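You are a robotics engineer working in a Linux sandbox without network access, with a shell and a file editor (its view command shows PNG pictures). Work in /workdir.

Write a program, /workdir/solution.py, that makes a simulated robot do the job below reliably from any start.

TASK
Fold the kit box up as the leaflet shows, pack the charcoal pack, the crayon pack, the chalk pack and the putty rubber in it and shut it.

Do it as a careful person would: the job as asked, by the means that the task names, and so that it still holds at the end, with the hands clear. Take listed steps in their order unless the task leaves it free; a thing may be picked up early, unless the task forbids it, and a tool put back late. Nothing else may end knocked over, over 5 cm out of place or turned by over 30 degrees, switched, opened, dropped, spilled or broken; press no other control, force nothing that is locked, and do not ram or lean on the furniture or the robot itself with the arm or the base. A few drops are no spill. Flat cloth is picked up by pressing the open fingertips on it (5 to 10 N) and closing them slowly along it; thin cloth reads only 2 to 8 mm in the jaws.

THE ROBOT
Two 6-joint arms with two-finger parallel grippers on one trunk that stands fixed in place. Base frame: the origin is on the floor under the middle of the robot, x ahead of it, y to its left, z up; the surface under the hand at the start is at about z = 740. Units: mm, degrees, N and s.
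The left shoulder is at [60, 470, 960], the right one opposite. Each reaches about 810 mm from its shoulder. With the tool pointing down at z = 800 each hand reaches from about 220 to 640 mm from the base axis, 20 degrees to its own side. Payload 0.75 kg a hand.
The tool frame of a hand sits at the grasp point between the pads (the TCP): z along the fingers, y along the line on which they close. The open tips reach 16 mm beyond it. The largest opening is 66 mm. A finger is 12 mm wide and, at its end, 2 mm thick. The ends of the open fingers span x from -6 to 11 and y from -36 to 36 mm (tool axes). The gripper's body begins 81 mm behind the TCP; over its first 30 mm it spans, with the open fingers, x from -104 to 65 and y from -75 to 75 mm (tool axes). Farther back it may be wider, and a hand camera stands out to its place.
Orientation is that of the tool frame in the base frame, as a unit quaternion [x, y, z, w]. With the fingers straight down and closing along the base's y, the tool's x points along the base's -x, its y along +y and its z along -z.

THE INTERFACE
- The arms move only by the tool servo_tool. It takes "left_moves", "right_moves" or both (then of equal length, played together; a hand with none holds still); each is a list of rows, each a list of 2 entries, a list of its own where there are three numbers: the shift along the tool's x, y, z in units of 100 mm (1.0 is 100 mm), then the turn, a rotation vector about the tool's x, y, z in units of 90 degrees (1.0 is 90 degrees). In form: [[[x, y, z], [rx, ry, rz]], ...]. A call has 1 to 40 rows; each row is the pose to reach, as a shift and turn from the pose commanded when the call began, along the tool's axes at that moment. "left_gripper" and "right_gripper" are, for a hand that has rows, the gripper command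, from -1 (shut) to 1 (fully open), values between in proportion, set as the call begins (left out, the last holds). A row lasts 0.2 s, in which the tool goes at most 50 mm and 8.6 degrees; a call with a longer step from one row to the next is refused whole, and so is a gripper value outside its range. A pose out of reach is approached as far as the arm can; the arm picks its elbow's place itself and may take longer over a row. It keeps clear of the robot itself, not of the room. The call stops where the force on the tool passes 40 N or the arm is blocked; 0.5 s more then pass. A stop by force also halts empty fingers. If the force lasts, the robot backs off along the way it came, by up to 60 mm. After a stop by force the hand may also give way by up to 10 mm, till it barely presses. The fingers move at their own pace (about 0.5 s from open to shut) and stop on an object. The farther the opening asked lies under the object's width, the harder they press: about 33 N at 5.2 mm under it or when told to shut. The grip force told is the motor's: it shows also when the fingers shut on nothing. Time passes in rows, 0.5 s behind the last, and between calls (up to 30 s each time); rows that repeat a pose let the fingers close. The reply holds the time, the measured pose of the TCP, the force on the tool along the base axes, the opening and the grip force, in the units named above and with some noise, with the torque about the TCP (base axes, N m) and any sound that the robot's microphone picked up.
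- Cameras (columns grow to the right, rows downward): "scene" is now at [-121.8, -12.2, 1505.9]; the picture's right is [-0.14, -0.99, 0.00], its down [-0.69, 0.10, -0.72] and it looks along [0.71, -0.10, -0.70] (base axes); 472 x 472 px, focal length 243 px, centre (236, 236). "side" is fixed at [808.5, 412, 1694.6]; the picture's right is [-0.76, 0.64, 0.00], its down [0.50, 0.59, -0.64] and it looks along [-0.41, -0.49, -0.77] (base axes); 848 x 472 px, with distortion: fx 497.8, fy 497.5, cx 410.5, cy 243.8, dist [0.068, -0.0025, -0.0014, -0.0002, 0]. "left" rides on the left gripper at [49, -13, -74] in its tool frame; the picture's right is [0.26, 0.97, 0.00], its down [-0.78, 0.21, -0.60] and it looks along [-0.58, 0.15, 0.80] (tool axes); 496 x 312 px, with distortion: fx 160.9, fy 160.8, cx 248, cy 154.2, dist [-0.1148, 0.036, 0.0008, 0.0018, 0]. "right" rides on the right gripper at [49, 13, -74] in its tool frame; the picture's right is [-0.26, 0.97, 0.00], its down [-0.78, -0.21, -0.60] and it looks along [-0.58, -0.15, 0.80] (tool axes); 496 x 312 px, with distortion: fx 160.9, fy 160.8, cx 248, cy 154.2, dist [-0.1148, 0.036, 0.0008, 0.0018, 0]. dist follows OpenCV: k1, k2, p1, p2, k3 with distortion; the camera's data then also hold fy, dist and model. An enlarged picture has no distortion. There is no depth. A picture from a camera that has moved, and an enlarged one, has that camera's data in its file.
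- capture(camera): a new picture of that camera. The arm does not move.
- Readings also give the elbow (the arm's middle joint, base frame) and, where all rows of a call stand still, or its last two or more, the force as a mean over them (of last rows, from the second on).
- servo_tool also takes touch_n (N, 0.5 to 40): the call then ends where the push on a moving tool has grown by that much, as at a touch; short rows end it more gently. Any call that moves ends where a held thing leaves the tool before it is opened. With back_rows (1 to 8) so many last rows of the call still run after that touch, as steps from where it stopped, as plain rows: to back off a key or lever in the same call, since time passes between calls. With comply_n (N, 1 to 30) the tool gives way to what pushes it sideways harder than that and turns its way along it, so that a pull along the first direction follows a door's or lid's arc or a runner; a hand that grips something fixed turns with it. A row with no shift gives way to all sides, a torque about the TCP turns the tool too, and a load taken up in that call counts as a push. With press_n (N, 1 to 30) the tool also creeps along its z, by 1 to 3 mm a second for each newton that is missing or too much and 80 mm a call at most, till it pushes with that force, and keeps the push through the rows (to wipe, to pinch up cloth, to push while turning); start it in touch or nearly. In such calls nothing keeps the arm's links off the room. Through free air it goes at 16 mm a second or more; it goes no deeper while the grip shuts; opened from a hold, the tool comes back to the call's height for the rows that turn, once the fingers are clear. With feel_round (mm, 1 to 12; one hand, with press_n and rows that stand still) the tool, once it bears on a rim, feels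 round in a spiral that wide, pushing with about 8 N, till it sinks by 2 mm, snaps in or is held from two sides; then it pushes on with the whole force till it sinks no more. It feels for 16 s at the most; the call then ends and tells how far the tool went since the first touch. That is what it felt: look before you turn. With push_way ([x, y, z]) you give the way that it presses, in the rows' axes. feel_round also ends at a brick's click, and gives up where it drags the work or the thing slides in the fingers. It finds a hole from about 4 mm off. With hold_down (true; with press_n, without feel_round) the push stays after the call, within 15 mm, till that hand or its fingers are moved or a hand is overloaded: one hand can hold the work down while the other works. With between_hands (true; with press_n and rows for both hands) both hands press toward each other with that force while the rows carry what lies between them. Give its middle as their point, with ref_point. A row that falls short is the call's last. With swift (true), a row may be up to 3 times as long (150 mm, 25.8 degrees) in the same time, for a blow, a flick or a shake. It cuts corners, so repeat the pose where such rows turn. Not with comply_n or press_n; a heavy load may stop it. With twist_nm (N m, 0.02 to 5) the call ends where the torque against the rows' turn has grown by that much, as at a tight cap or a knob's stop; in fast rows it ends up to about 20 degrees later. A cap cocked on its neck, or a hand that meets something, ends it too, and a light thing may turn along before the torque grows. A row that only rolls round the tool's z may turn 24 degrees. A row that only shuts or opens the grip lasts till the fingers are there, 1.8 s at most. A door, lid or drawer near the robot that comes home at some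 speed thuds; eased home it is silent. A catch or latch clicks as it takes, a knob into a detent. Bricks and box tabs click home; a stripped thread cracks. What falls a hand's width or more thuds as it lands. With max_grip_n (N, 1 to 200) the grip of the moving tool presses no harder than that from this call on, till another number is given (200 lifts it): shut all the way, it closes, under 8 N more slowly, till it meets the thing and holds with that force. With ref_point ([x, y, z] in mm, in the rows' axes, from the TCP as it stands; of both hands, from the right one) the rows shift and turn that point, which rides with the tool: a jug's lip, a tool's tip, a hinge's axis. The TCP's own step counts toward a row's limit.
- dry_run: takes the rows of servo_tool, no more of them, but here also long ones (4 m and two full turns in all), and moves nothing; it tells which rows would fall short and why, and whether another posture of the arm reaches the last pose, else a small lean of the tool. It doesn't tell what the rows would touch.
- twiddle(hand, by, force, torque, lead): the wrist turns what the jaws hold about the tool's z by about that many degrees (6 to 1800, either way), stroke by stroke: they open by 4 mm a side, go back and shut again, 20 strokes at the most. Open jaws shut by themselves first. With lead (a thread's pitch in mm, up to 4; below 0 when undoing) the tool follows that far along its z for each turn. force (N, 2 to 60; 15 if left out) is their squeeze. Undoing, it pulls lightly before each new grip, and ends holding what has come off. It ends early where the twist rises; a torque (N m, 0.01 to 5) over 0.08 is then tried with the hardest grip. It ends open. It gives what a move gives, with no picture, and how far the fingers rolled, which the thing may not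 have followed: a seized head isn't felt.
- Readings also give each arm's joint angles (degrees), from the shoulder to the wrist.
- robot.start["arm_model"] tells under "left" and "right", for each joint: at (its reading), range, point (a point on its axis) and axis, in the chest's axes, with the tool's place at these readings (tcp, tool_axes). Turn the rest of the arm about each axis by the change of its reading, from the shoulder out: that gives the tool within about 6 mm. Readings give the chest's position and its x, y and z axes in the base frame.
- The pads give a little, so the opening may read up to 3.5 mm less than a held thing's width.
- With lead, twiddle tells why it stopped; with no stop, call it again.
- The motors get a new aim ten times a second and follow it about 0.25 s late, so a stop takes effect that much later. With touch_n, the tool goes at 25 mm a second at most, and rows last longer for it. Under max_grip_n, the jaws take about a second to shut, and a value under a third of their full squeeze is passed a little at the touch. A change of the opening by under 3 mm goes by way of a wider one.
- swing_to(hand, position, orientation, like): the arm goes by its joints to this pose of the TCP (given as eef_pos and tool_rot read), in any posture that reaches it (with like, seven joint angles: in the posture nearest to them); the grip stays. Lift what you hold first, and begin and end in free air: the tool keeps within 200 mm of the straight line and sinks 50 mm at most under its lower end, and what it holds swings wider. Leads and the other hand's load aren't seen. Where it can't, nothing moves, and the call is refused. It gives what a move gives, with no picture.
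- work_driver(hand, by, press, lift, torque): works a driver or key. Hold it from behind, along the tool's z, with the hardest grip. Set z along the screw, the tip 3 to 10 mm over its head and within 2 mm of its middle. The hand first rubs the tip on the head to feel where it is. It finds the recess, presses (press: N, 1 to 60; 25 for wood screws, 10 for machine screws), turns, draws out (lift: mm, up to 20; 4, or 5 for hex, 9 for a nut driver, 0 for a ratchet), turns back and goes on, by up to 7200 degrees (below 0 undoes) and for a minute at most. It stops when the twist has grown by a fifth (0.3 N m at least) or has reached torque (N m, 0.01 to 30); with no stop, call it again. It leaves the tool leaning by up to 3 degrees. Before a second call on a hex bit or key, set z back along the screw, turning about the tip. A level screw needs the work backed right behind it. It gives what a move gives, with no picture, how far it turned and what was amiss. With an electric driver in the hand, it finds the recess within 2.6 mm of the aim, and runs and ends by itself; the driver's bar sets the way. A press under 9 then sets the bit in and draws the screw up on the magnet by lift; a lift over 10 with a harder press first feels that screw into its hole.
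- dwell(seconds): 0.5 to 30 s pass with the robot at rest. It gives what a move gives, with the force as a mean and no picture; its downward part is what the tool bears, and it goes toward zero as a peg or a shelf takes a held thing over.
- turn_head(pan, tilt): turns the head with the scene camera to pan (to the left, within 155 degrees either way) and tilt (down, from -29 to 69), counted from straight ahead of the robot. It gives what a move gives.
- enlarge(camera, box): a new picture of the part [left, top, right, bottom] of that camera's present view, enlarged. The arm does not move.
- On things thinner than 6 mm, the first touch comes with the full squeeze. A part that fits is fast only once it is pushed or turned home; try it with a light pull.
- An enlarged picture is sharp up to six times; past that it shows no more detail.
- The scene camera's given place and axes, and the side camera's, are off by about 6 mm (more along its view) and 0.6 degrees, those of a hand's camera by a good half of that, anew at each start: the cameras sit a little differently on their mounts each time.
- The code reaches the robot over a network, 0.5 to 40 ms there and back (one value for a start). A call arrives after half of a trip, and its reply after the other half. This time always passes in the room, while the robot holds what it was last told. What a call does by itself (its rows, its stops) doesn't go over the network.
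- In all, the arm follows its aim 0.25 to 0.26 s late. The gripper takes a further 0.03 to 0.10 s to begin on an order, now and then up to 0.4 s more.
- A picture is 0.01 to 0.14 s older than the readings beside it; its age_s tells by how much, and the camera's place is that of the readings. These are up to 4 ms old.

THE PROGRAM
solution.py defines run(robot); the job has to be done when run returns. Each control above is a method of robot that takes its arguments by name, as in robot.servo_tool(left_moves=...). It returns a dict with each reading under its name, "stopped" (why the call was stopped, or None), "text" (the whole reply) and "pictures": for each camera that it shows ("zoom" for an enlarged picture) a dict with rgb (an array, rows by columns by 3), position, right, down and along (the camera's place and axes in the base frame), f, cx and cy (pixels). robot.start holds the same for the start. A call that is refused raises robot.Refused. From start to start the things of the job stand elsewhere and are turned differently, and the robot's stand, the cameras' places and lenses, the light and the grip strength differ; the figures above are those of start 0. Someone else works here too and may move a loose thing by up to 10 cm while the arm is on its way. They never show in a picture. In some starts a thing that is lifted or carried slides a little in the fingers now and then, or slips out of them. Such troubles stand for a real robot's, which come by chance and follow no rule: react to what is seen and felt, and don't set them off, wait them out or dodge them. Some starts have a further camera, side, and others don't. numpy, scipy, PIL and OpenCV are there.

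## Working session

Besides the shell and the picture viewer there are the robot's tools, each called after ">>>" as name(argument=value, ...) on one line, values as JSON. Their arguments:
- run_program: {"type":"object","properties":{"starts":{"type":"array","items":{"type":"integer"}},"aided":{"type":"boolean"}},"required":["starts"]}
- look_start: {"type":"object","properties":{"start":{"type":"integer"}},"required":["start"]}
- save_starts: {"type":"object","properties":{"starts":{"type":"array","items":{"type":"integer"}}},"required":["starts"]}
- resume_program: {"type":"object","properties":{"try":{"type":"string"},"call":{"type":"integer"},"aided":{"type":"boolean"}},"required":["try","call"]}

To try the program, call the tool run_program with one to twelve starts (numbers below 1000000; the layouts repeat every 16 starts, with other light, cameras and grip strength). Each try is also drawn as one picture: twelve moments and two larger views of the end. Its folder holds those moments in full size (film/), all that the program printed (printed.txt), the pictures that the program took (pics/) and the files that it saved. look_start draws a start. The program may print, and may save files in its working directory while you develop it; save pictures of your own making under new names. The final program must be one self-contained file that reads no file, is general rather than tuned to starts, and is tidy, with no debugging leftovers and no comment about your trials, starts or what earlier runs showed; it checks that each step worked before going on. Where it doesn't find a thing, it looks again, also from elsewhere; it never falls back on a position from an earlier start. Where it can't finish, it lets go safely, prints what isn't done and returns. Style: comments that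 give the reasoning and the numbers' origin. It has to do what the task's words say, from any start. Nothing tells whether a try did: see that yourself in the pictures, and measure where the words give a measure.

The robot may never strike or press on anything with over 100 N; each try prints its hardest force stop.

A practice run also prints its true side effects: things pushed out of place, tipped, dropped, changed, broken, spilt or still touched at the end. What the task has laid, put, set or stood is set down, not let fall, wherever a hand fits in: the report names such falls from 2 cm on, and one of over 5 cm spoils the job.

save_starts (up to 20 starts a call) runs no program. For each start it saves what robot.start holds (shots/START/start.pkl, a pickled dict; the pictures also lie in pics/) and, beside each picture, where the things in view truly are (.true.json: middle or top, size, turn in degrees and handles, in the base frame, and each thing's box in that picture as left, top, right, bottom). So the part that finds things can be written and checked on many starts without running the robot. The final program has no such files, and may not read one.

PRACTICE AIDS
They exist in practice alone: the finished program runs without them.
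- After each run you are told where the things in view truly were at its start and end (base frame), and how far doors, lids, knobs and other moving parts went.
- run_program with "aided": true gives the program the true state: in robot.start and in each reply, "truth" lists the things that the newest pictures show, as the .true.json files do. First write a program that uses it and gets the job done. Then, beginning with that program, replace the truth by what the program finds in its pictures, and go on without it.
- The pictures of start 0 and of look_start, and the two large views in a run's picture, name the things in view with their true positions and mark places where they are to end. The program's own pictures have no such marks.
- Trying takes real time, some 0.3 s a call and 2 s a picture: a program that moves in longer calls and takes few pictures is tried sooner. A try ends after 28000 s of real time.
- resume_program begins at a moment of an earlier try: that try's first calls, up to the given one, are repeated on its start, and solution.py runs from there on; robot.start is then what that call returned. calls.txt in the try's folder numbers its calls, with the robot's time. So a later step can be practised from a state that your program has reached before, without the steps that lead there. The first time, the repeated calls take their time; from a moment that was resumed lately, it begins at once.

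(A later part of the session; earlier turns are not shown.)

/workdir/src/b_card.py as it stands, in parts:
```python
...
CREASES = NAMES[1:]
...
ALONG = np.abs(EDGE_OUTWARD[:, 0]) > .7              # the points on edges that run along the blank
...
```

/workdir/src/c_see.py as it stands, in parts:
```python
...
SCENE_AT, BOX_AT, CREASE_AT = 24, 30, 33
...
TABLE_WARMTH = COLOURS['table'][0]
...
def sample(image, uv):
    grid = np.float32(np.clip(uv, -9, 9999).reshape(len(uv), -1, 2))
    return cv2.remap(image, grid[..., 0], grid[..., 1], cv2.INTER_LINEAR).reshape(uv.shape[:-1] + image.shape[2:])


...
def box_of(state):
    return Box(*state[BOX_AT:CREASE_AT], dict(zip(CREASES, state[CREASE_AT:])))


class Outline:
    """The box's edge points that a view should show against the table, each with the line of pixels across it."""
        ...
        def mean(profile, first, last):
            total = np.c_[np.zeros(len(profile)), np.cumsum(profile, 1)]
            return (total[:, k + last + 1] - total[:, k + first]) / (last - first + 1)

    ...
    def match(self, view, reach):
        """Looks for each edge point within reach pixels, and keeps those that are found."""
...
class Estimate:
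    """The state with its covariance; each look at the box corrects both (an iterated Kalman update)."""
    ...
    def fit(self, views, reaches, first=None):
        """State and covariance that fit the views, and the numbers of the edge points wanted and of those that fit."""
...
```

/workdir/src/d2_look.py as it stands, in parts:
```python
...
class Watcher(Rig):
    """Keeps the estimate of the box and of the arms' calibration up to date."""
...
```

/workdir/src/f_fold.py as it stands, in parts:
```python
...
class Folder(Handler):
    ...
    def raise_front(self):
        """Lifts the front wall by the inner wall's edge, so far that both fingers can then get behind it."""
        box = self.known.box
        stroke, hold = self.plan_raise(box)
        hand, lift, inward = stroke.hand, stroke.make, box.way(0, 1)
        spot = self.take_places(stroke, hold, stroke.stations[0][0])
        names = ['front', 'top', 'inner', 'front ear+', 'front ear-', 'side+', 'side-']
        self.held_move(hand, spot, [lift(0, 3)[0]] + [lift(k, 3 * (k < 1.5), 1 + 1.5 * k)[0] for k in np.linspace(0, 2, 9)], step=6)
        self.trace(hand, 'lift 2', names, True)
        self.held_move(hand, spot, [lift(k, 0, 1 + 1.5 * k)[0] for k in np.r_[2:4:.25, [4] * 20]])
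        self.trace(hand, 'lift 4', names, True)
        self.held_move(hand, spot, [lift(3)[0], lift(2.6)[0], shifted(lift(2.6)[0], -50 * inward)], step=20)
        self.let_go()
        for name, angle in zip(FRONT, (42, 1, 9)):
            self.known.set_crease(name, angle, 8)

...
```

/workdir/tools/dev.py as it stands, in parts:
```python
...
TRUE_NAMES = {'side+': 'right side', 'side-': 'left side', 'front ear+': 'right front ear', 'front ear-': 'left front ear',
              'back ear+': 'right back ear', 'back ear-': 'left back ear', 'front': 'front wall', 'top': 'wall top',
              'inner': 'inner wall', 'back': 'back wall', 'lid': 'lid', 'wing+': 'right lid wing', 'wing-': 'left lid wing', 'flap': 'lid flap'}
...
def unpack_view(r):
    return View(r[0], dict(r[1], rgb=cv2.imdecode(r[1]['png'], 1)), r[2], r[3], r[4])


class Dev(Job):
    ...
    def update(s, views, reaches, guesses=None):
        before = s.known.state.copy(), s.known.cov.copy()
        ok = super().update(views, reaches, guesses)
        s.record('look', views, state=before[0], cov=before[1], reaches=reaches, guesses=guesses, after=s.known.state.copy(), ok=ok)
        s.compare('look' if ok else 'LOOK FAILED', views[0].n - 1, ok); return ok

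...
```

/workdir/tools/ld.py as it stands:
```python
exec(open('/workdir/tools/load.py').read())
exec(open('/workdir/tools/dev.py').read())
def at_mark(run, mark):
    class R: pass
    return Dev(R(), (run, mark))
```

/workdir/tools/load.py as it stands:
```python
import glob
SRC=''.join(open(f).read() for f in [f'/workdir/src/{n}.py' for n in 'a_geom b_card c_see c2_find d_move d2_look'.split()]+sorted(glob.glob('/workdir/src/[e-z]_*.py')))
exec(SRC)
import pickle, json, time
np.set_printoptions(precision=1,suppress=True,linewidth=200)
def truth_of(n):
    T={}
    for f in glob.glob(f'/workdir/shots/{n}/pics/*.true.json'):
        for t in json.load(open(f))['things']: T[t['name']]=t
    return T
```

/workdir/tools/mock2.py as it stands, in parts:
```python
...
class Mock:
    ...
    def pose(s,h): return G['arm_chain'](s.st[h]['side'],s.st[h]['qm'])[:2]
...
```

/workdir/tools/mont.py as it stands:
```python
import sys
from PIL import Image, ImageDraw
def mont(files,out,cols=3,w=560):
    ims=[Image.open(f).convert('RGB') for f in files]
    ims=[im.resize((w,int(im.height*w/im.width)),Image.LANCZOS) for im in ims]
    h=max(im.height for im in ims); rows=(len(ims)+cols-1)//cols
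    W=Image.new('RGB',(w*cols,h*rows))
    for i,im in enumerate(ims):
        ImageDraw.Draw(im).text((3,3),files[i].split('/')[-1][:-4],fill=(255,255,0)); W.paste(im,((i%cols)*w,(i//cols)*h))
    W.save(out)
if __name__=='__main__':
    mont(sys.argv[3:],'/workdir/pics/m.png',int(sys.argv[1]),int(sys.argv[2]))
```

```bash
cd /workdir; for s in 418 419 420 422 425 426 427 428 429 431; do echo "--- $s"; grep -v '^\[\|^==\|^drag\|^table\|^ \|click' runs/077_start$s/trace.txt | grep -v '^leaflet\|^STOP' | cut -c1-110; grep 'FAILED' runs/077_start$s/trace.txt | cut -c1-150; grep '^==' runs/077_start$s/trace.txt | sed 's/^== [0-9]* t=[0-9]* real=[0-9]* //; s/,.*//; s/front ear/fe/; s/back ear/be/; s/side/s/; s/ the / /; s/crack /c/; s/fold /f/; s/hook /h/; s/pack \(....\).*/p\1/; s/move \(....\).*/m\1/; s/ .*//' | tr '\n' ' '; echo; done
```

```text
--- 418
roll the front: stopped in row 2 (right hand): the force on the tool passed its limit at 40 N (the readings ar
The box is packed and shut.
mchal mputt cs- cs- cs- fs- cs+ cs+ cs+ fs+ hfe- ffe- hbe- fbe- hbe+ fbe+ hfe+ ffe+ square cinner cinner raise roll square roll press cwing- fwing- fwing- cflap fflap cwing+ fwing+ pchar pchar pcray pchal pputt count lift shut end 
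--- 419
move the putty rubber: stopped in row 4 (right hand): the held thing left the tool; the commanded pose is now 
The box is packed and shut.
mchal mputt mputt cs+ cs+ cs+ cs+ cs+ fs+ hbe+ fbe+ hfe+ ffe+ hbe- fbe- hfe- ffe- square cinner cinner raise roll press cwing+ fwing+ fwing+ fwing+ cflap fflap cwing- cwing- cwing- fwing- pchal pchal pputt pcray pchar count lift shut end 
--- 420
between steps: the pictures do not fit the blank
between steps: the pictures do not fit the blank
between steps: the pictures do not fit the blank
between steps: the pictures do not fit the blank
fold front ear+: a pose is out of reach
fold front ear+: a pose is out of reach
The box is packed and shut.
[33] LOOK FAILED [412.  40.] -165 err [0. 5.] 0.0
[69] LOOK FAILED [412.  40.] -165 err [0. 5.] 0.0
[105] LOOK FAILED [408.  40.] -165 err [-4.  5.] 0.0
[141] LOOK FAILED [412.  40.] -165 err [0. 5.] 0.0
[1007] LOOK FAILED [420.  36.] -184 err [ 2. -1.] -3.3 | side- 93/90 | back ear+ 85/90 | back ear- 86/90 | back 90/88 | lid 90/91 | flap 80/88
cs- cs- fs- cs+ cs+ cs+ fs+ hfe- ffe- hbe- fbe- ffe+ ffe+ ffe+ fbe+ square square cinner raise roll press cwing- fwing- fwing- cflap cflap fflap cwing+ cwing+ fwing+ fwing+ pchar pchar pcray pchal pputt count lift shut end 
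--- 422
crack wing+: stopped in row 5 (right hand): the force on the tool passed its limit at 40 N (the readings are f
pack the putty rubber: the pack is not in the right hand
The box is packed and shut.
mchal mputt cs- cs- fs- cs+ cs+ fs+ hfe- ffe- hbe- fbe- fbe- fbe- fbe- square cinner raise roll press cwing- fwing- cflap cflap fflap cwing+ cwing+ cwing+ cwing+ fwing+ fwing+ pchar pchar pcray pchal pputt pputt count lift shut end 
--- 425
between steps: stopped in row 9 (right hand): the force on the tool passed its limit at 40 N (the readings are
press the front: the box has been moved
The box is packed and shut.
mchar mcray mchal cs- cs- cs- cs- cs- cs- cs- cs- cs- cs- cs- fs- hbe- fbe- hfe- ffe- hbe+ fbe+ hfe+ hfe+ ffe+ square cinner cinner raise roll press press cwing- fwing- cflap cflap fflap cwing+ fwing+ fwing+ fwing+ fwing+ fwing+ fwing+ fwing+ pchar pchar pcray pchal pputt count lift shut end 
--- 426
raise the front: stopped in row 4 (left hand): the force on the tool passed its limit at 40 N (the readings ar
Not done: fold wing+, and what comes after that.
mchar mcray mchal cs- cs- fs- cs+ cs+ fs+ hfe- ffe- hbe- fbe- fbe- fbe- fbe- fbe- fbe- square cinner raise raise roll press cwing- fwing- cflap cflap fflap cwing+ cwing+ fwing+ fwing+ fwing+ fwing+ fwing+ fwing+ fwing+ fwing+ fwing+ end 
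--- 427
move the charcoal pack: the left hand has met something
The box is packed and shut.
mchar mchal cs- cs- fs- cs+ cs+ fs+ hbe- fbe- fbe- fbe- fbe- fbe- fbe- fbe- fbe- square cinner cinner raise roll press cwing- fwing- cflap cflap fflap cwing+ cwing+ fwing+ pchar pchar pcray pchal pputt count lift shut end 
--- 428
The box is packed and shut.
mcray mchal cs- cs- cs- fs- cs+ cs+ fs+ hfe- hbe- fbe- fbe- fbe- fbe- fbe- square cinner raise roll press cwing- fwing- fwing- cflap cflap fflap cwing+ fwing+ pchar pchar pcray pchal pputt count lift shut end 
--- 429
The box is packed and shut.
find mchar mcray mputt cs- cs- fs- cs+ fs+ hbe- fbe- hfe- ffe- hbe+ fbe+ hfe+ ffe+ square cinner cinner raise roll press cwing- fwing- cflap fflap cwing+ fwing+ fwing+ fwing+ pchar pchar pcray pchal pputt count lift shut end 
--- 431
The box is packed and shut.
mcray cs- cs- fs- cs+ cs+ cs+ fs+ hbe- fbe- fbe- fbe- fbe- fbe- fbe- fbe- fbe- fbe- fs- square cinner cinner raise roll press cwing- fwing- cflap fflap cwing+ cwing+ fwing+ pchar pchar pcray pchal pputt count lift shut end 
```

```bash
cd /workdir; export OMP_NUM_THREADS=1 OPENBLAS_NUM_THREADS=1; cat > /tmp/a.py <<'E'
exec(open('/workdir/tools/ld.py').read())
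import glob
for f in sorted(glob.glob('runs/077_start424/look*.pkl')+glob.glob('runs/077_start424/pack*.pkl'),key=lambda f:f[-8:]):
    d=pickle.load(open(f,'rb')); T=d['truth']
    t=T.get('kit box left back ear'); 
    if t and 150<d['n']<800: print(f[-12:-4],t['now'],t['n'],end=' | ')
E
python /tmp/a.py; grep -n 'fold back ear-' -A4 runs/077_start424/trace.txt | cut -c1-150 | head -8
```

```text
look0151 -42.4 151 | look0173 -42.4 173 | look0195 -42.3 195 | look0218 -42.3 216 | look0238 1.8 238 | look0261 84.8 259 | look0282 84.8 282 | look0305 84.8 305 | look0324 84.8 324 | look0347 84.7 347 | look0366 84.7 366 | look0389 84.7 389 | look0408 84.7 408 | look0430 84.5 430 | look0456 84.5 456 | look0477 84.5 477 | look0515 84.4 515 | look0532 84.4 532 | look0554 84.4 554 | look0577 84.4 575 | look0599 84.3 599 | look0622 84.2 620 | look0644 84.2 642 | look0662 84.2 660 | look0685 84.2 683 | look0703 84.1 701 | pack0705 84.1 705 | pack0717 84.1 709 | pack0719 84.1 719 | pack0731 84.1 723 | pack0734 84.1 732 | pack0746 84.1 746 | pack0748 84.1 748 | pack0760 74.3 760 | look0768 74.3 766 | look0791 80.8 789 | 53:== 238 t=483 real=557 fold back ear-, hook front ear-, hook back ear+, hook front ear+
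54-[242] confirm 0.2 307/341 100/131
55-[250] r held 146 by -4.0 N: e [ 2. -0. -5.] F [-4. -3.  1.] w 0.1 g 26 back ear-=141 side-=86
56-[261] look [420.  60.] -172 err [-1.6 -4. ] -0.3 | side- 88/86 | back ear- 86/85
57-== 261 t=529 real=609 hook front ear-, hook back ear+, hook front ear+
```

```bash
cd /workdir; grep -h '^STOP' runs/077_*/trace.txt | sed 's/the force on.*measured one//; s/the held thing.*measured one/ held left/' | cut -c1-200; for n in 1587 1641 1290 1291 1285 1443 1444 1445; do :; done; grep -n 'def raise_front' solution.py; sed -n '1587p' solution.py; head -12 runs/077_start420/trace.txt | cut -c1-150; cat src/c_see.py
```

```text
STOP 437 stopped in row 4 (left hand):  held left ['take:2433', 'take:2219', 'crack:1405', 'move:877', 'move_together:893']
STOP 512 stopped in row 2 (right hand):  ['roll:2099', 'roll_front:1655', 'seat_front:1665', 'held_move:1284', 'move_together:893']
STOP 516 stopped in row 2 (left hand):  held left ['work:2285', 'withdraw:2436', 'withdraw:2249', 'move:877', 'move_together:893']
STOP 561 stopped in row 12 (left hand):  held left ['roll:2099', 'roll_front:1642', 'follow:1636', 'held_move:1284', 'move_together:893']
STOP 62 stopped in row 4 (right hand):  held left ['set_down:1927', 'bring:1261', 'travel:978', 'move:877', 'move_together:893']
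STOP 372 stopped in row 4 (left hand):  held left ['take:2433', 'take:2219', 'crack:1405', 'move:877', 'move_together:893']
STOP 596 stopped in row 5 (right hand):  ['take:2433', 'take:2219', 'crack:1395', 'move:877', 'move_together:893']
STOP 437 stopped in row 4 (left hand):  ['take:2433', 'take:2219', 'raise_front:1587', 'held_move:1284', 'move_together:893']
STOP 1037 stopped in row 6 (left hand):  ['take:2230', 'relocate:2202', 'drag:2430', 'drag:1320', 'move_together:893']
STOP 85 stopped in row 9 (right hand):  ['take:2230', 'relocate:2202', 'drag:2430', 'drag:1320', 'move_together:893']
STOP 439 stopped in row 4 (left hand):  ['take:2433', 'take:2219', 'raise_front:1587', 'held_move:1284', 'move_together:893']
STOP 118 stopped in row 6 (left hand):  held left ['take:2433', 'take:2219', 'crack:1405', 'move:877', 'move_together:893']
STOP 168 stopped in row 4 (right hand):  held left ['take:2433', 'take:2219', 'crack:1405', 'move:877', 'move_together:893']
STOP 224 stopped in row 6 (left hand):  held left ['take:2433', 'take:2219', 'crack:1405', 'move:877', 'move_together:893']
STOP 1069 stopped in row 15 (right hand):  ['take:2433', 'take:2219', 'shut_lid:1793', 'held_move:1284', 'move_together:893']
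STOP 1094 stopped in row 12 (right hand):  ['take:2433', 'take:2219', 'shut_lid:1793', 'held_move:1284', 'move_together:893']
1580:    def raise_front(self):
        self.held_move(hand, spot, [lift(0, 3)[0]] + [lift(k, 3 * (k < 1.5), 1 + 1.5 * k)[0] for k in np.linspace(0, 2, 9)], step=6)
[33] LOOK FAILED [412.  40.] -165 err [0. 5.] 0.0
between steps: the pictures do not fit the blank
[33] withdraw
[69] LOOK FAILED [412.  40.] -165 err [0. 5.] 0.0
between steps: the pictures do not fit the blank
[69] withdraw
[105] LOOK FAILED [408.  40.] -165 err [-4.  5.] 0.0
between steps: the pictures do not fit the blank
[105] withdraw
[141] LOOK FAILED [412.  40.] -165 err [0. 5.] 0.0
between steps: the pictures do not fit the blank
[141] withdraw
# ---------------------------------------------------------------------------------------------------- seeing
# One vector holds all that is estimated from pictures.  For each arm: six joint zeros, then shift and turn of its
# camera on the gripper.  Then shift and turn of the scene camera, x, y and yaw of the box, and its crease angles.
ARM_AT = {'left': 0, 'right': 12}
SCENE_AT, BOX_AT, CREASE_AT = 24, 30, 33
# Spreads to begin with, from the errors that the interface names; the wrist's zeros are the least sure.
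SPREAD = np.r_[[1.2, 1.2, 1.2, 3, 2, 3, 4, 4, 4, .2, .2, .2] * 2, [5] * 3, [.5] * 3, 10, 10, 3, [.3] * len(CREASES)]
FLEX = np.array([0, 0, .4, 0, 0, 0])                 # what the links bend, as a share of the joints' sag
# Warmth, greenness and lightness (see View) less those of the card; so taken they hardly change with light and camera.
COLOURS = {'card': (0, 0, -.15), 'table': (-.38, -.01, -.3), 'paper': (-.2, -.01, .3), 'charcoal pack': (-.24, -.01, -.8),
           'crayon pack': (.12, -.15, -.25), 'chalk pack': (-.25, .12, -.4), 'putty rubber': (.2, .07, -.1)}
KINDS = list(COLOURS)
TABLE_WARMTH = COLOURS['table'][0]


def true_joints(side, q, zero):
    return q + zero + FLEX * joint_load(side, q)[0]


def sample(image, uv):
    grid = np.float32(np.clip(uv, -9, 9999).reshape(len(uv), -1, 2))
    return cv2.remap(image, grid[..., 0], grid[..., 1], cv2.INTER_LINEAR).reshape(uv.shape[:-1] + image.shape[2:])


class View:
    """A picture, freed of distortion, with its camera as the robot tells it."""

    def __init__(self, camera, picture, joints, spheres, tint=None):
        self.camera, self.joints, self.spheres = camera, joints, spheres
        self.rgb, self.f = picture['rgb'], picture['f']
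        self.centre = np.array([picture['cx'], picture['cy']]) - .5
        if 'dist' in picture:
            lens = np.array([[self.f, 0, self.centre[0]], [0, picture['fy'], self.centre[1]], [0, 0, 1]])
            border = np.array([60, 30])              # straightening a wide lens spreads the picture
            self.centre = self.centre + border
            plain = np.array([[self.f, 0, self.centre[0]], [0, self.f, self.centre[1]], [0, 0, 1]])
            size = tuple(int(n) for n in np.array(self.rgb.shape[1::-1]) + 2 * border)
            maps = cv2.initUndistortRectifyMap(lens, np.array(picture['dist'], float), None, plain, size, cv2.CV_32FC1)
            self.rgb = cv2.remap(self.rgb, *maps, cv2.INTER_LINEAR)
        self.size = np.array(self.rgb.shape[1::-1])
        left, _, right = np.linalg.svd(np.column_stack([picture['right'], picture['down'], picture['along']]))
        self.told = np.array(picture['position'], float), left @ right
        smooth = cv2.GaussianBlur(np.float32(self.rgb), (0, 0), .6)
        red, green, blue = cv2.split(smooth)
        colours = np.dstack([(red - blue) / (red + blue + 16), (2 * green - red - blue) / (2 * green + red + blue + 32),
                             np.log(smooth.mean(2) + 8)])
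        # The colour cast differs between cameras.  Unless it is known, the card's colour is taken from the warm part
        # of the table's middle, or else a usual one.
        if tint is None:
            spots = sample(colours, self.pixels(self.told, np.array(list(product(range(230, 570, 8), range(-400, 400, 8),
                                                                                 [TABLE])))))
            warm = spots[spots[:, 0] > .13]
            tint = np.median(warm, 0) if len(warm) > 30 else np.array([.27, .01, 4.95])
        self.tint, self.colours = tint, np.float32(colours - tint)

    def pose(self, state):
        """The camera's true place and axes according to a state."""
        eye, axes = self.told
        if self.camera == 'scene':
            return eye + state[SCENE_AT:SCENE_AT + 3], turn(state[SCENE_AT + 3:SCENE_AT + 6]) @ axes
        arm, side = state[ARM_AT[self.camera]:][:12], 1 if self.camera == 'left' else -1
        p0, R0 = arm_chain(side, self.joints)[:2]
        p, R = arm_chain(side, true_joints(side, self.joints, arm[:6]))[:2]
        return p + R @ ((eye - p0) @ R0 + arm[6:9]), R @ turn(arm[9:]) @ R0.T @ axes

    def moved(self, joints, spheres):
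        """This hand camera's view as it would be from other joint readings, for planning (the picture is the old one)."""
        side, view = 1 if self.camera == 'left' else -1, copy(self)
        (p0, R0), (p, R) = arm_chain(side, self.joints)[:2], arm_chain(side, joints)[:2]
        view.joints, view.spheres = joints, spheres
        view.told = p + R @ R0.T @ (self.told[0] - p0), R @ R0.T @ self.told[1]
        return view

    def unknowns(self):
        return range(SCENE_AT, BOX_AT) if self.camera == 'scene' else range(ARM_AT[self.camera], ARM_AT[self.camera] + 12)

    def pixels(self, pose, points):
        seen = (points - pose[0]) @ pose[1]
        return self.centre + self.f * seen[..., :2] / np.maximum(seen[..., 2:], 1e-3)

    def rays(self, pose, pixels):
        """Rays through pixels, scaled to a depth of 1 mm."""
        return np.c_[(pixels - self.centre) / self.f, np.ones(len(pixels))] @ pose[1].T

    def kinds(self, pixels):
        """For each pixel the number of the nearest colour, or -1 where it is black or outside the picture."""
        colours = sample(self.colours, pixels)
        # Shadows change the lightness far more than the rest.
        nearest = np.argmin(np.sum(((colours[..., None, :] - list(COLOURS.values())) / [.05, .035, .35]) ** 2, -1), -1)
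        inside = np.all((pixels >= 0) & (pixels <= self.size - 1), -1)
        return np.where(inside & (colours[..., 2] > -2.5), nearest, -1)

    def hidden(self, pose, points):
        """Which points the arms may hide, or the plate that carries them."""
        centres, radii = self.spheres[0] - pose[0], self.spheres[1]
        apart = np.linalg.norm(centres, axis=1)
        sight = points - pose[0]
        far = np.linalg.norm(sight, axis=1)[:, None]
        along = sight @ centres.T / far
        over_plate = points[:, 0] - sight[:, 0] * (PLATE[1] - points[:, 2]) / np.maximum(-sight[:, 2], 1) < PLATE[0] + 4
        return over_plate | np.any(
            (apart > 1.3 * radii) & (along > 0) & (along < far) & (apart ** 2 - along ** 2 < radii ** 2), 1)


def box_of(state):
    return Box(*state[BOX_AT:CREASE_AT], dict(zip(CREASES, state[CREASE_AT:])))


class Outline:
    """The box's edge points that a view should show against the table, each with the line of pixels across it."""

    def __init__(self, view, pose, box):
        points, outward, normal = box.edges()
        depth = (points - pose[0]) @ pose[1][:, 2]
        middle = view.pixels(pose, points)
        along = view.pixels(pose, points + np.cross(normal, outward)) - middle
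        across = np.c_[along[:, 1], -along[:, 0]] / np.maximum(np.linalg.norm(along, axis=1), 1e-6)[:, None]
        across *= np.sign(np.sum(across * (view.pixels(pose, points + outward) - middle), 1) + 1e-9)[:, None]
        # Of the card's two faces, the one that lies farther out in the picture makes the outline.
        thick = np.sum(across * (view.pixels(pose, points + HALF * normal) - middle), 1)
        face = np.where(thick > 0, HALF, -HALF)
        pixel = middle + np.abs(thick)[:, None] * across
        keep = np.nonzero((depth > 25) & np.all((pixel > 3) & (pixel < view.size - 4), 1)
                          & ~view.hidden(pose, points))[0]
        step = np.clip(5 * view.f / depth[keep], 3, 8)[:, None] * across[keep]
        own, near, far = (box.first_hit(pose[0], view.rays(pose, p)) - depth[keep]
                          for p in (middle[keep] - .3 * step, pixel[keep] + .4 * step, pixel[keep] + step))
        free = (own > -12) & np.isinf(near) & np.isinf(far)
        self.index = i = keep[free]
        self.face, self.pixel, self.across, self.found = face[i], pixel[i], across[i], pixel[i]

    def evidence(self, view, offsets):
        """How much the picture looks like the edge at each of these half-pixel offsets across it."""
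        steps = np.arange(offsets[0] - 4, offsets[-1] + 4.1, .5)
        line = self.pixel[:, None] + steps[None, :, None] * self.across[:, None]
        warmth, _, light = np.moveaxis(sample(view.colours, line), 2, 0)
        k = np.arange(len(offsets)) + 8

        def mean(profile, first, last):
            total = np.c_[np.zeros(len(profile)), np.cumsum(profile, 1)]
            return (total[:, k + last + 1] - total[:, k + first]) / (last - first + 1)

        # Card inside and blue table outside; the robot is neither, but grey.
        fits = (mean(warmth, -8, -3) > -.14) & (mean(warmth, 3, 8) < .82 * TABLE_WARMTH) & (mean(light, 3, 8) > -1.8)
        return np.where(fits, (mean(warmth, 1, 3) - mean(warmth, -3, -1)) / TABLE_WARMTH, 0)

    def match(self, view, reach):
        """Looks for each edge point within reach pixels, and keeps those that are found."""
        self.wanted = self.index
        if not len(self.index):
            return
        offsets = np.arange(-reach, reach + .1, .5)
        score = self.evidence(view, offsets)
        best = np.argmax(score * (1 - .4 * (offsets / reach) ** 2), 1)
        rows, j = np.arange(len(best)), np.clip(best, 1, len(offsets) - 2)
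        a, b, c = score[rows, j - 1], score[rows, j], score[rows, j + 1]
        shift = offsets[j] + .5 * np.clip(.5 * (a - c) / np.minimum(a - 2 * b + c, -1e-6), -1, 1)
        good = (j == best) & (b > .12)
        self.found = self.pixel + shift[:, None] * self.across
        self.keep(good)

    def keep(self, which):
        self.index, self.face, self.across, self.found = (
            values[which] for values in (self.index, self.face, self.across, self.found))


def equations(view, outline, state, scale):
    """Normal equations for the state from one view, and the misses in pixels.  Misses beyond scale count little."""
    pose, box = view.pose(state), box_of(state)
    points, _, normal = box.edges()
    points = points[outline.index] + outline.face[:, None] * normal[outline.index]
    miss = np.sum(outline.across * (view.pixels(pose, points) - outline.found), 1)
    seen = (points - pose[0]) @ pose[1]
    # Change of the miss per mm that the point moves.
    slope = (np.c_[outline.across, -np.sum(outline.across * seen[:, :2], 1) / seen[:, 2]]
             * (view.f / seen[:, 2:])) @ pose[1].T
    by_camera = -np.c_[slope, np.radians(np.cross(points - pose[0], slope))]
    J = np.zeros((len(miss), len(state)))
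    for i in view.unknowns():
        moved = view.pose(state + .01 * (np.arange(len(state)) == i))
        J[:, i] = by_camera @ np.r_[moved[0] - pose[0], turn_of(moved[1] @ pose[1].T)] / .01
    J[:, BOX_AT:CREASE_AT] = np.c_[slope[:, :2], np.radians(np.cross(points - box.origin, slope)[:, 2])]
    for i, name in enumerate(CREASES):
        point, out, up = box.crease(name)
        J[:, CREASE_AT + i] = (np.radians(np.cross(points - point, slope) @ np.cross(out, up))
                               * MOVED_BY[EDGE_PANEL[outline.index], i])
    weight = 1 / (1 + (miss / scale) ** 2) ** 2 / (1.5 * scale) ** 2
    # Each picture has a small pose error of its own (play in the joints), which no number of edge points averages out.
    own = np.array([.3] * 3 + [.02] * 3 if view.camera == 'scene' else [.7] * 3 + [.15] * 3)
    shared = J.T @ (weight[:, None] * by_camera)
    takes = shared @ np.linalg.inv(by_camera.T @ (weight[:, None] * by_camera) + np.diag(own ** -2))
    return (J.T @ (weight[:, None] * J) - takes @ shared.T,
            J.T @ (weight * miss) - takes @ (by_camera.T @ (weight * miss)), miss)


class Estimate:
    """The state with its covariance; each look at the box corrects both (an iterated Kalman update)."""

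    def __init__(self):
        self.state, self.cov = np.zeros(len(SPREAD)), np.diag(SPREAD ** 2)
        self.built = None, None

    @property
    def box(self):
        if not np.array_equal(self.built[0], self.state):
            self.built = self.state.copy(), box_of(self.state)
        return self.built[1]

    def suppose(self, index, value, spread):
        """Forgets what was known of one unknown."""
        self.cov[index], self.cov[:, index] = 0, 0
        self.state[index], self.cov[index, index] = value, spread ** 2

    def place_box(self, x, y, yaw, spread=10.):
        for i, (value, s) in enumerate(((x, spread), (y, spread), (yaw, spread / 3))):
            self.suppose(BOX_AT + i, value, s)

    def set_crease(self, name, angle, spread=10.):
        self.suppose(CREASE_AT + CREASES.index(name), angle, spread)

    def loosen(self, index, spread):
        """Adds to the doubt about one unknown."""
        self.cov[index, index] += spread ** 2

    def promise(self, view):
        """The information that a view is expected to give."""
        return equations(view, Outline(view, view.pose(self.state), self.box), self.state, 1.5)[0]

    def fit(self, views, reaches, first=None):
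        """State and covariance that fit the views, and the numbers of the edge points wanted and of those that fit."""
        state, known = (self.state if first is None else first).copy(), np.linalg.inv(self.cov)
        for reach in reaches:
            outlines = [Outline(view, view.pose(state), box_of(state)) for view in views]
            for view, outline in zip(views, outlines):
                outline.match(view, reach)
            for scale in (max(reach / 2.5, 1), max(reach / 5, .8)):
                parts = [equations(view, outline, state, scale) for view, outline in zip(views, outlines)]
                information = known + sum(part[0] for part in parts)
                state -= np.linalg.solve(information, known @ (state - self.state) + sum(part[1] for part in parts))
        return (state, np.linalg.inv(information), np.concatenate([outline.wanted for outline in outlines]),
                np.concatenate([outline.index[np.abs(part[2]) < 1.8] for outline, part in zip(outlines, parts)]))

    def scan(self, views, state, guesses):
        """Tries the doubtful creases at all angles, and the guesses for several at once, against the box's silhouette.

        The edge fit only finds what is near the estimate; this finds a fold that has not turned out as meant.
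        """
        shadows, spread = [Silhouette(view, view.pose(state)) for view in views], np.sqrt(np.diag(self.cov))

        def worth(trial):
            off = (trial - self.state)[CREASE_AT:] / np.maximum(spread[CREASE_AT:], 2)
            box = box_of(trial)
            return sum(shadow.cover(box) for shadow in shadows) - 25 * np.sum(np.log(1 + off ** 2))

        def changed(angles):
            trial = state.copy()
            trial[[CREASE_AT + CREASES.index(name) for name in angles]] = list(angles.values())
            return trial

        doubtful = [name for name in CREASES if spread[CREASE_AT + CREASES.index(name)] > 3]
        state = max([state] + [changed(guess) for guess in guesses], key=worth)
        for name in doubtful:
            state = max([state] + [changed({name: angle}) for angle in range(-48 * ('ear' in name), 125, 6)], key=worth)
        for step, name in product((6, 3, 3), doubtful):
            angle = state[CREASE_AT + CREASES.index(name)]
            state = max([state, changed({name: angle - step}), changed({name: angle + step})], key=worth)
        return state


class Silhouette:
    """A view as votes: card speaks for the box being in front of a pixel, table against it."""

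    def __init__(self, view, pose):
        self.view, self.pose = view, pose
        pixels = np.dstack(np.meshgrid(*(np.arange(0., n, 2) for n in view.size)))
        kinds, rays = view.kinds(pixels), view.rays(pose, pixels.reshape(-1, 2))
        points = pose[0] + rays * ((TABLE + 30 - pose[0][2]) / np.minimum(rays[:, 2:], -.05))
        self.votes = np.float32(kinds == 0) - np.float32(kinds == 1)
        self.votes[view.hidden(pose, points).reshape(kinds.shape)] = 0

    def cover(self, box):
        """The sum of the votes, in pixels, that the box would cover."""
        points, _, normal = box.edges()
        shape = np.zeros(self.votes.shape, np.uint8)
        ahead = (points - self.pose[0]) @ self.pose[1][:, 2] > 15
        for face in (HALF, -HALF):
            pixels = np.int32(self.view.pixels(self.pose, (points + face * normal)[ahead]) * 8)
            for outline in np.split(pixels, np.nonzero(np.diff(EDGE_PANEL[ahead]))[0] + 1):
                if len(outline) > 2:
                    cv2.fillConvexPoly(shape, cv2.convexHull(outline), 1, shift=4)
        return 4 * cv2.sumElems(self.votes * shape)[0]
```

```bash
cd /workdir; export OMP_NUM_THREADS=1 OPENBLAS_NUM_THREADS=1; cat > /tmp/a.py <<'E'
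exec(open('/workdir/tools/ld.py').read())
import glob
fs=sorted(glob.glob('runs/077_start420/look*.pkl'))[:6]
for f in fs:
    d=pickle.load(open(f,'rb')); views=[unpack_view(v) for v in d['views']]
    k=Estimate(); k.state,k.cov=d['state'].copy(),d['cov'].copy()
    st,cov,wanted,fitting=k.fit(views,d['reaches'])
    print(f[-8:-4],d['ok'],['%d/%d'%(fa[fitting].sum(),fa[wanted].sum()) for fa in (ALONG,~ALONG)], st[:33].round(1))
    if f==fs[0]:
        ims=[]
        for v in views:
            o=Outline(v,v.pose(st),box_of(st)); px=o.pixel.copy(); o.match(v,3)
            im=v.rgb.copy()
            for p in px: cv2.circle(im,tuple(int(x) for x in p),1,(255,0,0),-1)
            for p in o.found: cv2.circle(im,tuple(int(x) for x in p),1,(0,255,0),-1)
            n='/tmp/v%02d.png'%len(ims); cv2.imwrite(n,im[...,::-1]); ims.append(n); print(v.camera,v.tint.round(2)*100,len(o.index),len(px),end='; ')
        print()
E
python /tmp/a.py; python tools/mont.py 3 520 /tmp/v0[0-2].png /tmp/v0[7-9].png
```

```text
0033 False ['575/1504', '353/843'] [  -0.7   -0.2    0.4    2.6    0.7    3.2   -1.     5.3    1.3   -0.1    0.1   -0.    -1.2   -0.4    0.8    3.8   -0.4   -2.9    2.     1.9   -2.     0.     0.2   -0.     3.4   -1.1   -4.5   -0.6
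    0.1    0.2  409.    33.2 -164.7]
scene [ 33.   0. 521.] 261 327; left [ 25.   3. 536.] 1 208; left [ 30.   1. 525.] 81 111; left [ 26.   2. 529.] 16 130; left [ 26.   2. 530.] 49 155; left [ 23.   4. 539.] 0 207; left [ 23.   4. 537.] 0 119; right [ 23.   2. 517.] 20 222; right [ 28.   1. 522.] 171 209; right [ 24.   2. 534.] 30 207; right [ 29.   2. 520.] 123 207; right [ 29.   2. 508.] 103 124; right [ 29.   1. 501.] 83 116; 
0069 False ['536/1996', '265/805'] [  -1.1   -0.4    0.1    2.3    1.5    2.9    0.8    4.3   -0.9   -0.    -0.    -0.    -1.4   -0.1    0.5    4.3   -0.7   -2.9    3.7    0.7   -2.3   -0.2    0.1   -0.     4.3    0.7   -4.6   -0.4
    0.1    0.   410.    36.  -165. ]
0105 False ['452/1691', '282/893'] [  -1.2   -0.5    0.9    2.5    0.2    2.    -0.5    4.7    0.2   -0.     0.1   -0.    -0.9   -0.1    0.1    4.     0.3   -2.1    3.    -1.5    1.2    0.2    0.1   -0.     2.9    1.4   -4.3   -0.4
    0.1   -0.2  408.6   35.1 -165.2]
0141 False ['645/1784', '321/878'] [  -0.8   -0.1   -0.7    2.4    1.7    2.9   -0.5    4.7    2.7    0.2    0.    -0.    -1.7   -0.7    1.6    3.7   -1.1   -2.4    4.     3.3   -2.     0.     0.1   -0.     4.4   -1.2   -5.    -0.4
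    0.    -0.2  410.5   31.6 -165.2]
0177 True ['791/1818', '405/888'] [  -1.2   -0.5    0.2    2.8    1.5    2.9    2.3    3.5    0.9   -0.    -0.    -0.    -1.3   -0.4    0.8    3.4   -0.5   -2.3    1.3   -0.6   -2.8   -0.2    0.1   -0.     3.9   -0.5   -4.5   -0.4
    0.1    0.3  409.    36.3 -164.7]
0184 True ['297/518', '125/260'] [  -1.    -0.6    0.3    2.8    1.4    3.1    1.6    4.3    1.5   -0.    -0.    -0.    -1.4   -0.5    0.9    3.5   -0.6   -2.4    1.6   -0.3   -3.4   -0.2    0.1   -0.     3.5   -0.7   -4.7   -0.4
    0.1    0.2  408.6   35.3 -164.8]
```

View /workdir/pics/m.png

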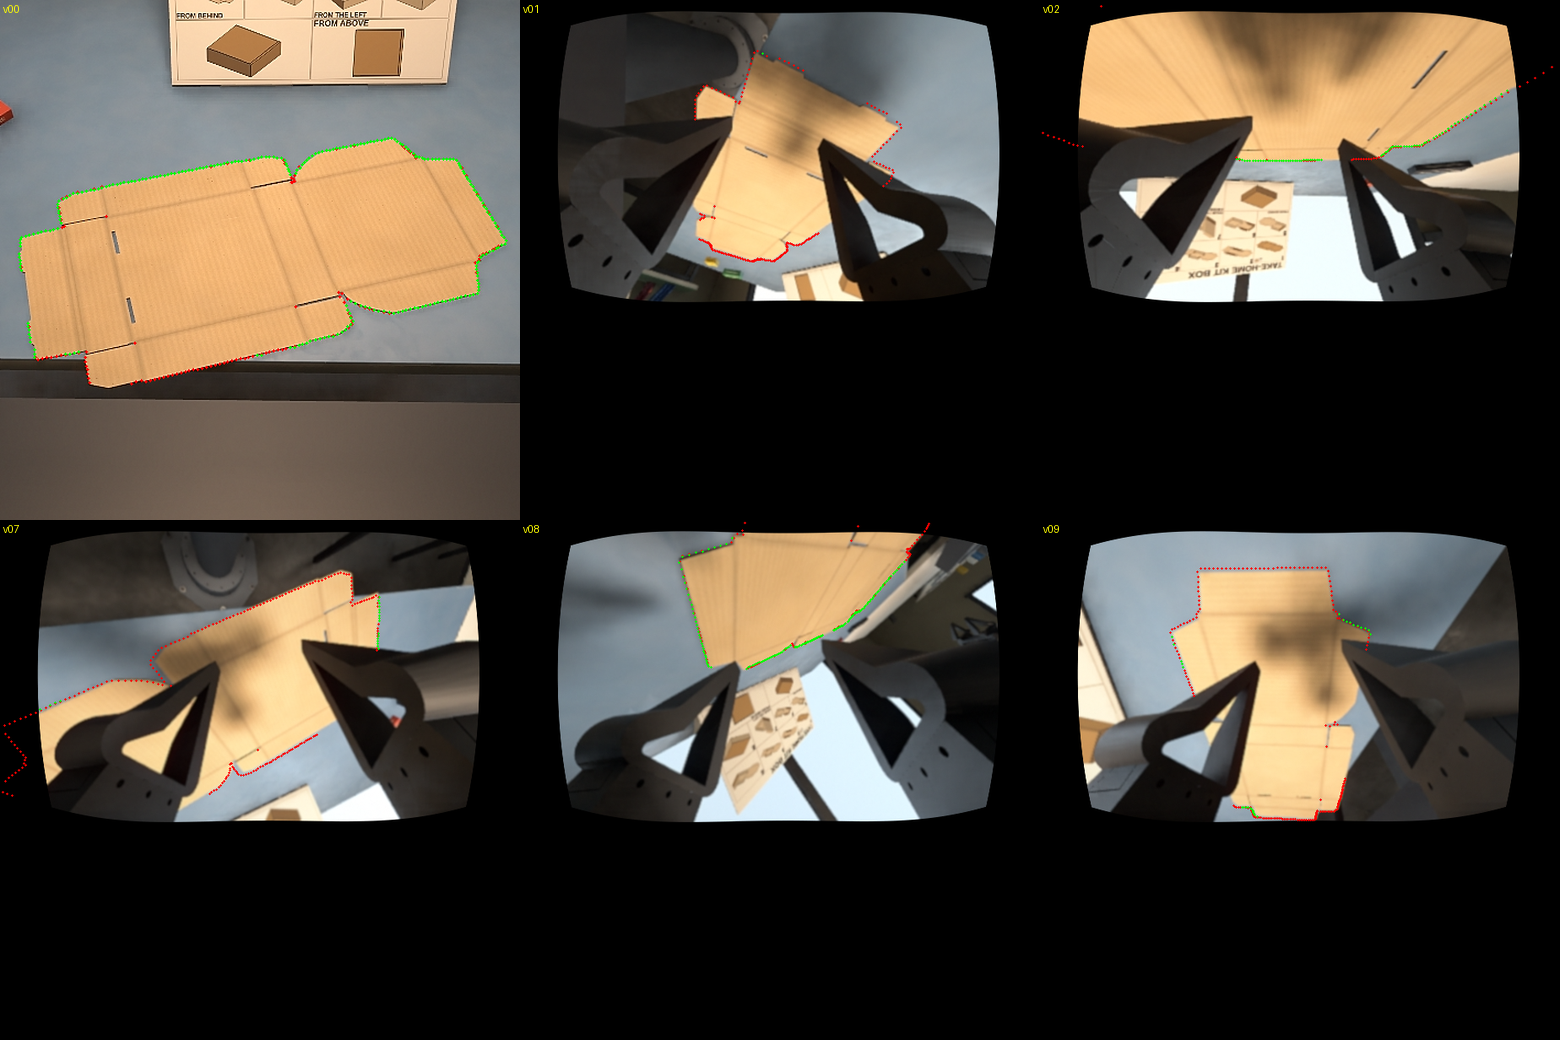

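```bash
cd /workdir; export OMP_NUM_THREADS=1 OPENBLAS_NUM_THREADS=1; cat > /tmp/a.py <<'E'
exec(open('/workdir/tools/ld.py').read())
import glob
for run in sorted(glob.glob('runs/07[27]_*')):
    fs=sorted(glob.glob(run+'/look*.pkl')); res={}
    for f in fs[5::4]:
        d=pickle.load(open(f,'rb'))
        if not d['ok']: continue
        st=d['after']
        for v in map(unpack_view,d['views']):
            o=Outline(v,v.pose(st),box_of(st))
            if len(o.index)<40: continue
            out=sample(v.colours,o.pixel+3*o.across); ins=sample(v.colours,o.pixel-3*o.across)
            ok=(out[:,2]>-1)&(out[:,0]<-.2); n=len(o.index); o.match(v,3)
            dark=v.colours[(v.colours[...,2]<-1.2)&(v.colours[...,2]>-1.8)]
            if ok.sum()>10: res.setdefault(v.camera,[]).append([v.tint[0],np.median(ins[:,0]),np.median(out[ok,0]),np.percentile(out[ok,0],85),np.median(dark[:,0]) if len(dark) else np.nan,len(o.index)/n])
    print(run[-3:],*[c[0]+str((np.nanmedian(r,0)*100).round().astype(int))+'min%.0f'%(100*np.percentile(np.array(r)[:,5],10)) for c,r in sorted(res.items())])
E
python /tmp/a.py 2>&1 | grep -v Warn
```

```text
400 l[ 29  -2 -36 -33 -22  78]min72 r[ 29  -4 -35 -31 -20  72]min64 s[ 29  -1 -38 -35  -5  95]min93
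401 l[ 24  -1 -32 -25 -17  43]min19 r[ 23  -1 -34 -31 -17  63]min59 s[ 28  -1 -36 -32 -19  94]min82
403 l[ 29  -3 -37 -33 -19  85]min73 r[ 28  -3 -36 -32 -21  75]min68 s[ 29  -1 -37 -35  -1  98]min95
405 l[ 22   0 -35 -26 -21  73]min46 r[ 24  -2 -36 -32 -22  76]min61 s[ 26  -1 -38 -35  -1  98]min88
406 l[ 26  -3 -36 -30 -19  63]min44 r[ 22  -2 -36 -32 -20  73]min59 s[ 27  -1 -37 -34  -3  91]min76
407 l[ 29  -3 -36 -30 -26  77]min32 r[ 28  -2 -37 -33 -21  77]min65 s[ 30  -1 -38 -35  -4  96]min95
413 l[ 23  -2 -38 -34 -23  88]min73 r[ 22  -3 -37 -33 -22  79]min74 s[ 26   0 -38 -35  -3  98]min96
414 l[ 32  -3 -36 -34 -18  83]min60 r[ 28  -2 -35 -31 -20  81]min55 s[ 32  -1 -38 -35  -4  89]min86
418 l[ 25  -3 -37 -33 -22  90]min68 r[ 24  -2 -35 -32 -22  80]min67 s[ 29   0 -37 -35  -1  98]min96
419 l[ 27  -2 -36 -33 -23  73]min67 r[ 30  -5 -36 -30 -23  67]min55 s[ 32   0 -38 -35  -1  98]min97
420 l[ 28  -3 -32 -27 -18  43]min24 r[ 29  -7 -34 -32 -21  73]min53 s[ 33  -1 -35 -32 -18  92]min79
422 l[ 21  -1 -36 -31 -21  70]min57 r[ 26  -2 -37 -32 -20  79]min54 s[ 26   0 -38 -36   4  91]min80
424 l[ 27  -2 -35 -30 -20  81]min62 r[ 25  -1 -36 -33 -20  72]min39 s[ 29   1 -36 -34   2  98]min78
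425 l[ 24  -2 -37 -32 -24  80]min74 r[ 27  -3 -36 -34 -19  81]min63 s[ 28  -1 -38 -34  -4  96]min93
426 l[ 27  -2 -37 -32 -25  78]min68 r[ 24  -1 -36 -33 -21  79]min57 s[ 23   0 -37 -34 -11  98]min96
427 l[ 26  -2 -36 -34 -20  82]min79 r[ 25  -1 -36 -33 -22  88]min70 s[ 28   0 -37 -34   0  98]min96
428 l[ 25  -2 -37 -32 -19  78]min73 r[ 29  -2 -36 -32 -19  72]min59 s[ 25  -1 -38 -35  -1  98]min97
429 l[ 25  -3 -36 -33 -24  80]min62 r[ 27  -1 -36 -32 -21  88]min76 s[ 28   0 -38 -35  -2  98]min97
431 l[ 29  -2 -35 -31 -19  69]min41 r[ 29  -1 -35 -31 -20  69]min56 s[ 30  -1 -36 -34  -1  87]min76
432 l[ 27  -3 -37 -33 -22  84]min62 r[ 28  -2 -36 -34 -22  72]min53 s[ 26  -1 -37 -35  -2  98]min94
```

```bash
cd /workdir; export OMP_NUM_THREADS=1 OPENBLAS_NUM_THREADS=1; cp -r src old/src_0540; cat > tools/relook.py <<'E'
# re-run recorded looks with the present vision code: relook.py out.pkl run...
exec(open('/workdir/tools/ld.py').read())
import glob,sys
res=[]
for run in sys.argv[2:]:
    for f in sorted(glob.glob(f'/workdir/runs/{run}/look*.pkl')):
        d=pickle.load(open(f,'rb')); views=[unpack_view(v) for v in d['views']]
        w=Watcher.__new__(Watcher); w.known=Estimate(); w.known.state,w.known.cov=d['state'].copy(),d['cov'].copy()
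        got=[]; fit=w.known.fit
        w.known.fit=lambda *a:(got.append(fit(*a)),got[-1])[1]
        ok=Watcher.update(w,views,d['reaches'],d['guesses']); st,_,wanted,fitting=got[-1]
        share=min(fa[fitting].sum()/max(1,fa[wanted].sum()) for fa in (ALONG,~ALONG))
        T=d['truth']; tr=np.array([T.get('kit box '+TRUE_NAMES[k],{}).get('now',np.nan) if T.get('kit box '+TRUE_NAMES[k],{}).get('n',0)>=d['first']-1 else np.nan for k in CREASES])
        res.append((run,d['n'],ok,d['ok'],share,st[CREASE_AT:]-tr,d['after'][CREASE_AT:]-tr,np.abs(st[BOX_AT:CREASE_AT]-d['after'][BOX_AT:CREASE_AT])))
    r=[x for x in res if x[0]==run]; new=np.abs([x[5] for x in r]); old=np.abs([x[6] for x in r])
    print(run,'ok',sum(x[2] for x in r),sum(x[3] for x in r),len(r),'share min %.2f med %.2f'%(min(x[4] for x in r),np.median([x[4] for x in r])),'rms %.2f %.2f'%(np.sqrt(np.nanmean(np.minimum(new,10)**2)),np.sqrt(np.nanmean(np.minimum(old,10)**2))),'>4:',np.sum(new>4),np.sum(old>4),flush=True)
pickle.dump(res,open(sys.argv[1],'wb'))
E
python - <<'E'
p='/workdir/src/c_see.py'; s=open(p).read()
a="""        # Card inside and blue table outside; the robot is neither, but grey.
        fits = (mean(warmth, -8, -3) > -.14) & (mean(warmth, 3, 8) < .82 * TABLE_WARMTH) & (mean(light, 3, 8) > -1.8)
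"""
b="""        # Card inside and blue table outside.  The robot is grey; so is the table where it is washed out, but far lighter.
        bluest = TABLE_WARMTH * np.interp(mean(light, 3, 8), (-1, -.5), (.82, .62))
        fits = (mean(warmth, -8, -3) > -.14) & (mean(warmth, 3, 8) < bluest) & (mean(light, 3, 8) > -1.8)
"""
assert a in s; open(p,'w').write(s.replace(a,b))
E
time (python tools/relook.py /tmp/r1.pkl 077_start420 077_start431 077_start427 & python tools/relook.py /tmp/r2.pkl 072_start401 077_start422 077_start419; wait)
```

```text
072_start401 ok 40 40 40 share min 0.53 med 0.73 rms 2.62 2.61 >4: 47 46
077_start420 ok 41 37 42 share min 0.34 med 0.64 rms 1.69 1.71 >4: 33 33
077_start422 ok 36 36 36 share min 0.56 med 0.77 rms 1.49 1.51 >4: 18 19
077_start431 ok 37 37 37 share min 0.58 med 0.74 rms 1.62 1.62 >4: 18 18
077_start427 ok 36 36 36 share min 0.56 med 0.84 rms 1.47 1.49 >4: 12 12
077_start419 ok 37 37 37 share min 0.54 med 0.72 rms 1.67 1.66 >4: 17 16
real	1m22.882s
user	2m39.583s
sys	0m2.412s
```

```bash
cd /workdir; export OMP_NUM_THREADS=1 OPENBLAS_NUM_THREADS=1; cat > /tmp/a.py <<'E'
exec(open('/workdir/tools/ld.py').read())
import glob
for run in sorted(glob.glob('runs/077_*')):
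    fs=sorted(glob.glob(run+'/look*.pkl')); last={}; out=[]
    for f in fs:
        d=pickle.load(open(f,'rb')); T=d['truth']
        if not d['ok']: continue
        for i,k in enumerate(CREASES):
            t=T.get('kit box '+TRUE_NAMES[k])
            if not t or t['n']<d['first']-1 or k in('top','inner'): continue
            e=d['after'][CREASE_AT+i]; err=e-t['now']
            if abs(err)>4 and abs(err-last.get(k,0))>3 and not (run[-3:]=='424' and d['n']>800):
                out.append('%d %s %.0f/%.0f(%.1f)'%(d['n'],k.replace('front ear','fe').replace('back ear','be'),e,t['now'],np.sqrt(d['cov'][CREASE_AT+i,CREASE_AT+i])))
            last[k]=err
    print(run[-3:],'; '.join(out))
E
python /tmp/a.py; for s in 418 419 420 422 425 427 428 429 431; do grep -h 'lifted\|swung\|home:\|off:' runs/077_start$s/trace.txt | sed 's/^\[[0-9]*\] //; s/F \[[^]]*\]//; s/w [0-9.]* g [0-9]*//; s/  */ /g; s/\. / /g; s/\.\]/]/' | tr '\n' '|'; echo; done
```

```text
418 913 flap 80/88(0.2)
419 261 be+ 88/84(10.0); 507 fe+ 85/90(0.6); 893 flap 80/89(0.2)
420 477 fe+ 95/87(10.0); 745 flap 8/13(4.0); 1020 flap 80/88(4.0)
422 236 side- 75/86(4.0); 877 flap 79/88(0.2)
424 515 fe- 85/90(0.5); 768 be- 86/74(0.4); 791 be- 86/81(0.4)
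425 316 fe+ -39/-34(0.3); 339 fe+ -39/-29(0.3); 899 wing+ 8/13(12.0); 1043 be- 86/80(0.3); 1110 flap 79/89(0.1)
426 515 fe- 85/90(0.4)
427 329 fe+ -4/4(10.0); 353 fe+ 93/87(10.0); 861 flap 79/88(0.2)
428 464 fe+ 85/90(2.2); 526 wing- 33/39(12.0); 813 be- 85/90(0.5); 813 flap 79/89(0.2)
429 494 fe- 85/90(0.5); 842 flap 79/88(0.2)
431 179 side+ 8/14(4.0); 179 fe- -39/-25(0.4); 222 side- 86/96(4.0); 222 be- -2/-7(10.0); 407 side- 57/87(4.0); 875 flap 80/89(0.2)
432 1061 lid 50/59(6.0); 1086 flap 86/81(12.0)
r lifted: e [ 0 -2 -2] back=55 lid=7 wing+=95|r swung: e [-0 -1 1] back=90 lid=59 flap=79|l home: e [ 1 -2 -4] back=90 lid=91 flap=89|l off: e [-0 -2 -0] back=88 lid=91 flap=88|
l lifted: e [ 1 0 -1] back=54 lid=8 wing-=97|l swung: e [-0 -2 1] back=90 lid=60 flap=79|r home: e [-1 -1 -3] back=90 lid=91 flap=89|r off: e [-1 -1 -1] back=89 lid=91 flap=89|
r lifted: e [-2 -0 -2] back=56 lid=7 wing+=96|r swung: e [-0 -2 -1] back=90 lid=61 flap=79|l home: e [ 0 -2 -4] back=90 lid=91 flap=89|l off: e [-0 -1 -1] back=88 lid=91 flap=88|
r lifted: e [ 0 -0 -2] back=56 lid=7 wing+=103|r swung: e [-0 -1 1] back=90 lid=59 flap=77|l home: e [ 1 -1 -4] back=90 lid=91 flap=89|l off: e [ 1 -1 -0] back=88 lid=91 flap=88|
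r lifted: e [-1 -2 -2] back=54 lid=9 wing+=95|r swung: e [ 0 -2 1] back=90 lid=59 flap=77|l home: e [ 0 -1 -4] back=90 lid=91 flap=90|l off: e [-1 0 -2] back=90 lid=91 flap=89|
r lifted: e [ 1 -1 -2] back=55 lid=7 wing+=95|r swung: e [ 0 -1 -2] back=90 lid=60 flap=77|l home: e [ 2 -2 -4] back=90 lid=91 flap=90|l off: e [ 1 -2 -2] back=89 lid=91 flap=89|
r lifted: e [-2 0 -0] back=54 lid=9 wing+=99|r swung: e [-0 0 0] back=90 lid=60 flap=78|l home: e [ 1 -1 -4] back=90 lid=91 flap=89|l off: e [ 0 -1 -2] back=90 lid=92 flap=89|
r lifted: e [-0 -1 -1] back=56 lid=6 wing+=103|r swung: e [-1 -1 0] back=90 lid=60 flap=78|l home: e [ 2 -2 -4] back=90 lid=91 flap=89|l off: e [ 0 -2 -1] back=88 lid=91 flap=89|
r lifted: e [-1 -2 -3] back=56 lid=6 wing+=96|r swung: e [-0 -2 -0] back=90 lid=60 flap=79|l home: e [ 2 1 -4] back=90 lid=92 flap=89|l off: e [ 0 1 -1] back=90 lid=92 flap=89|
```

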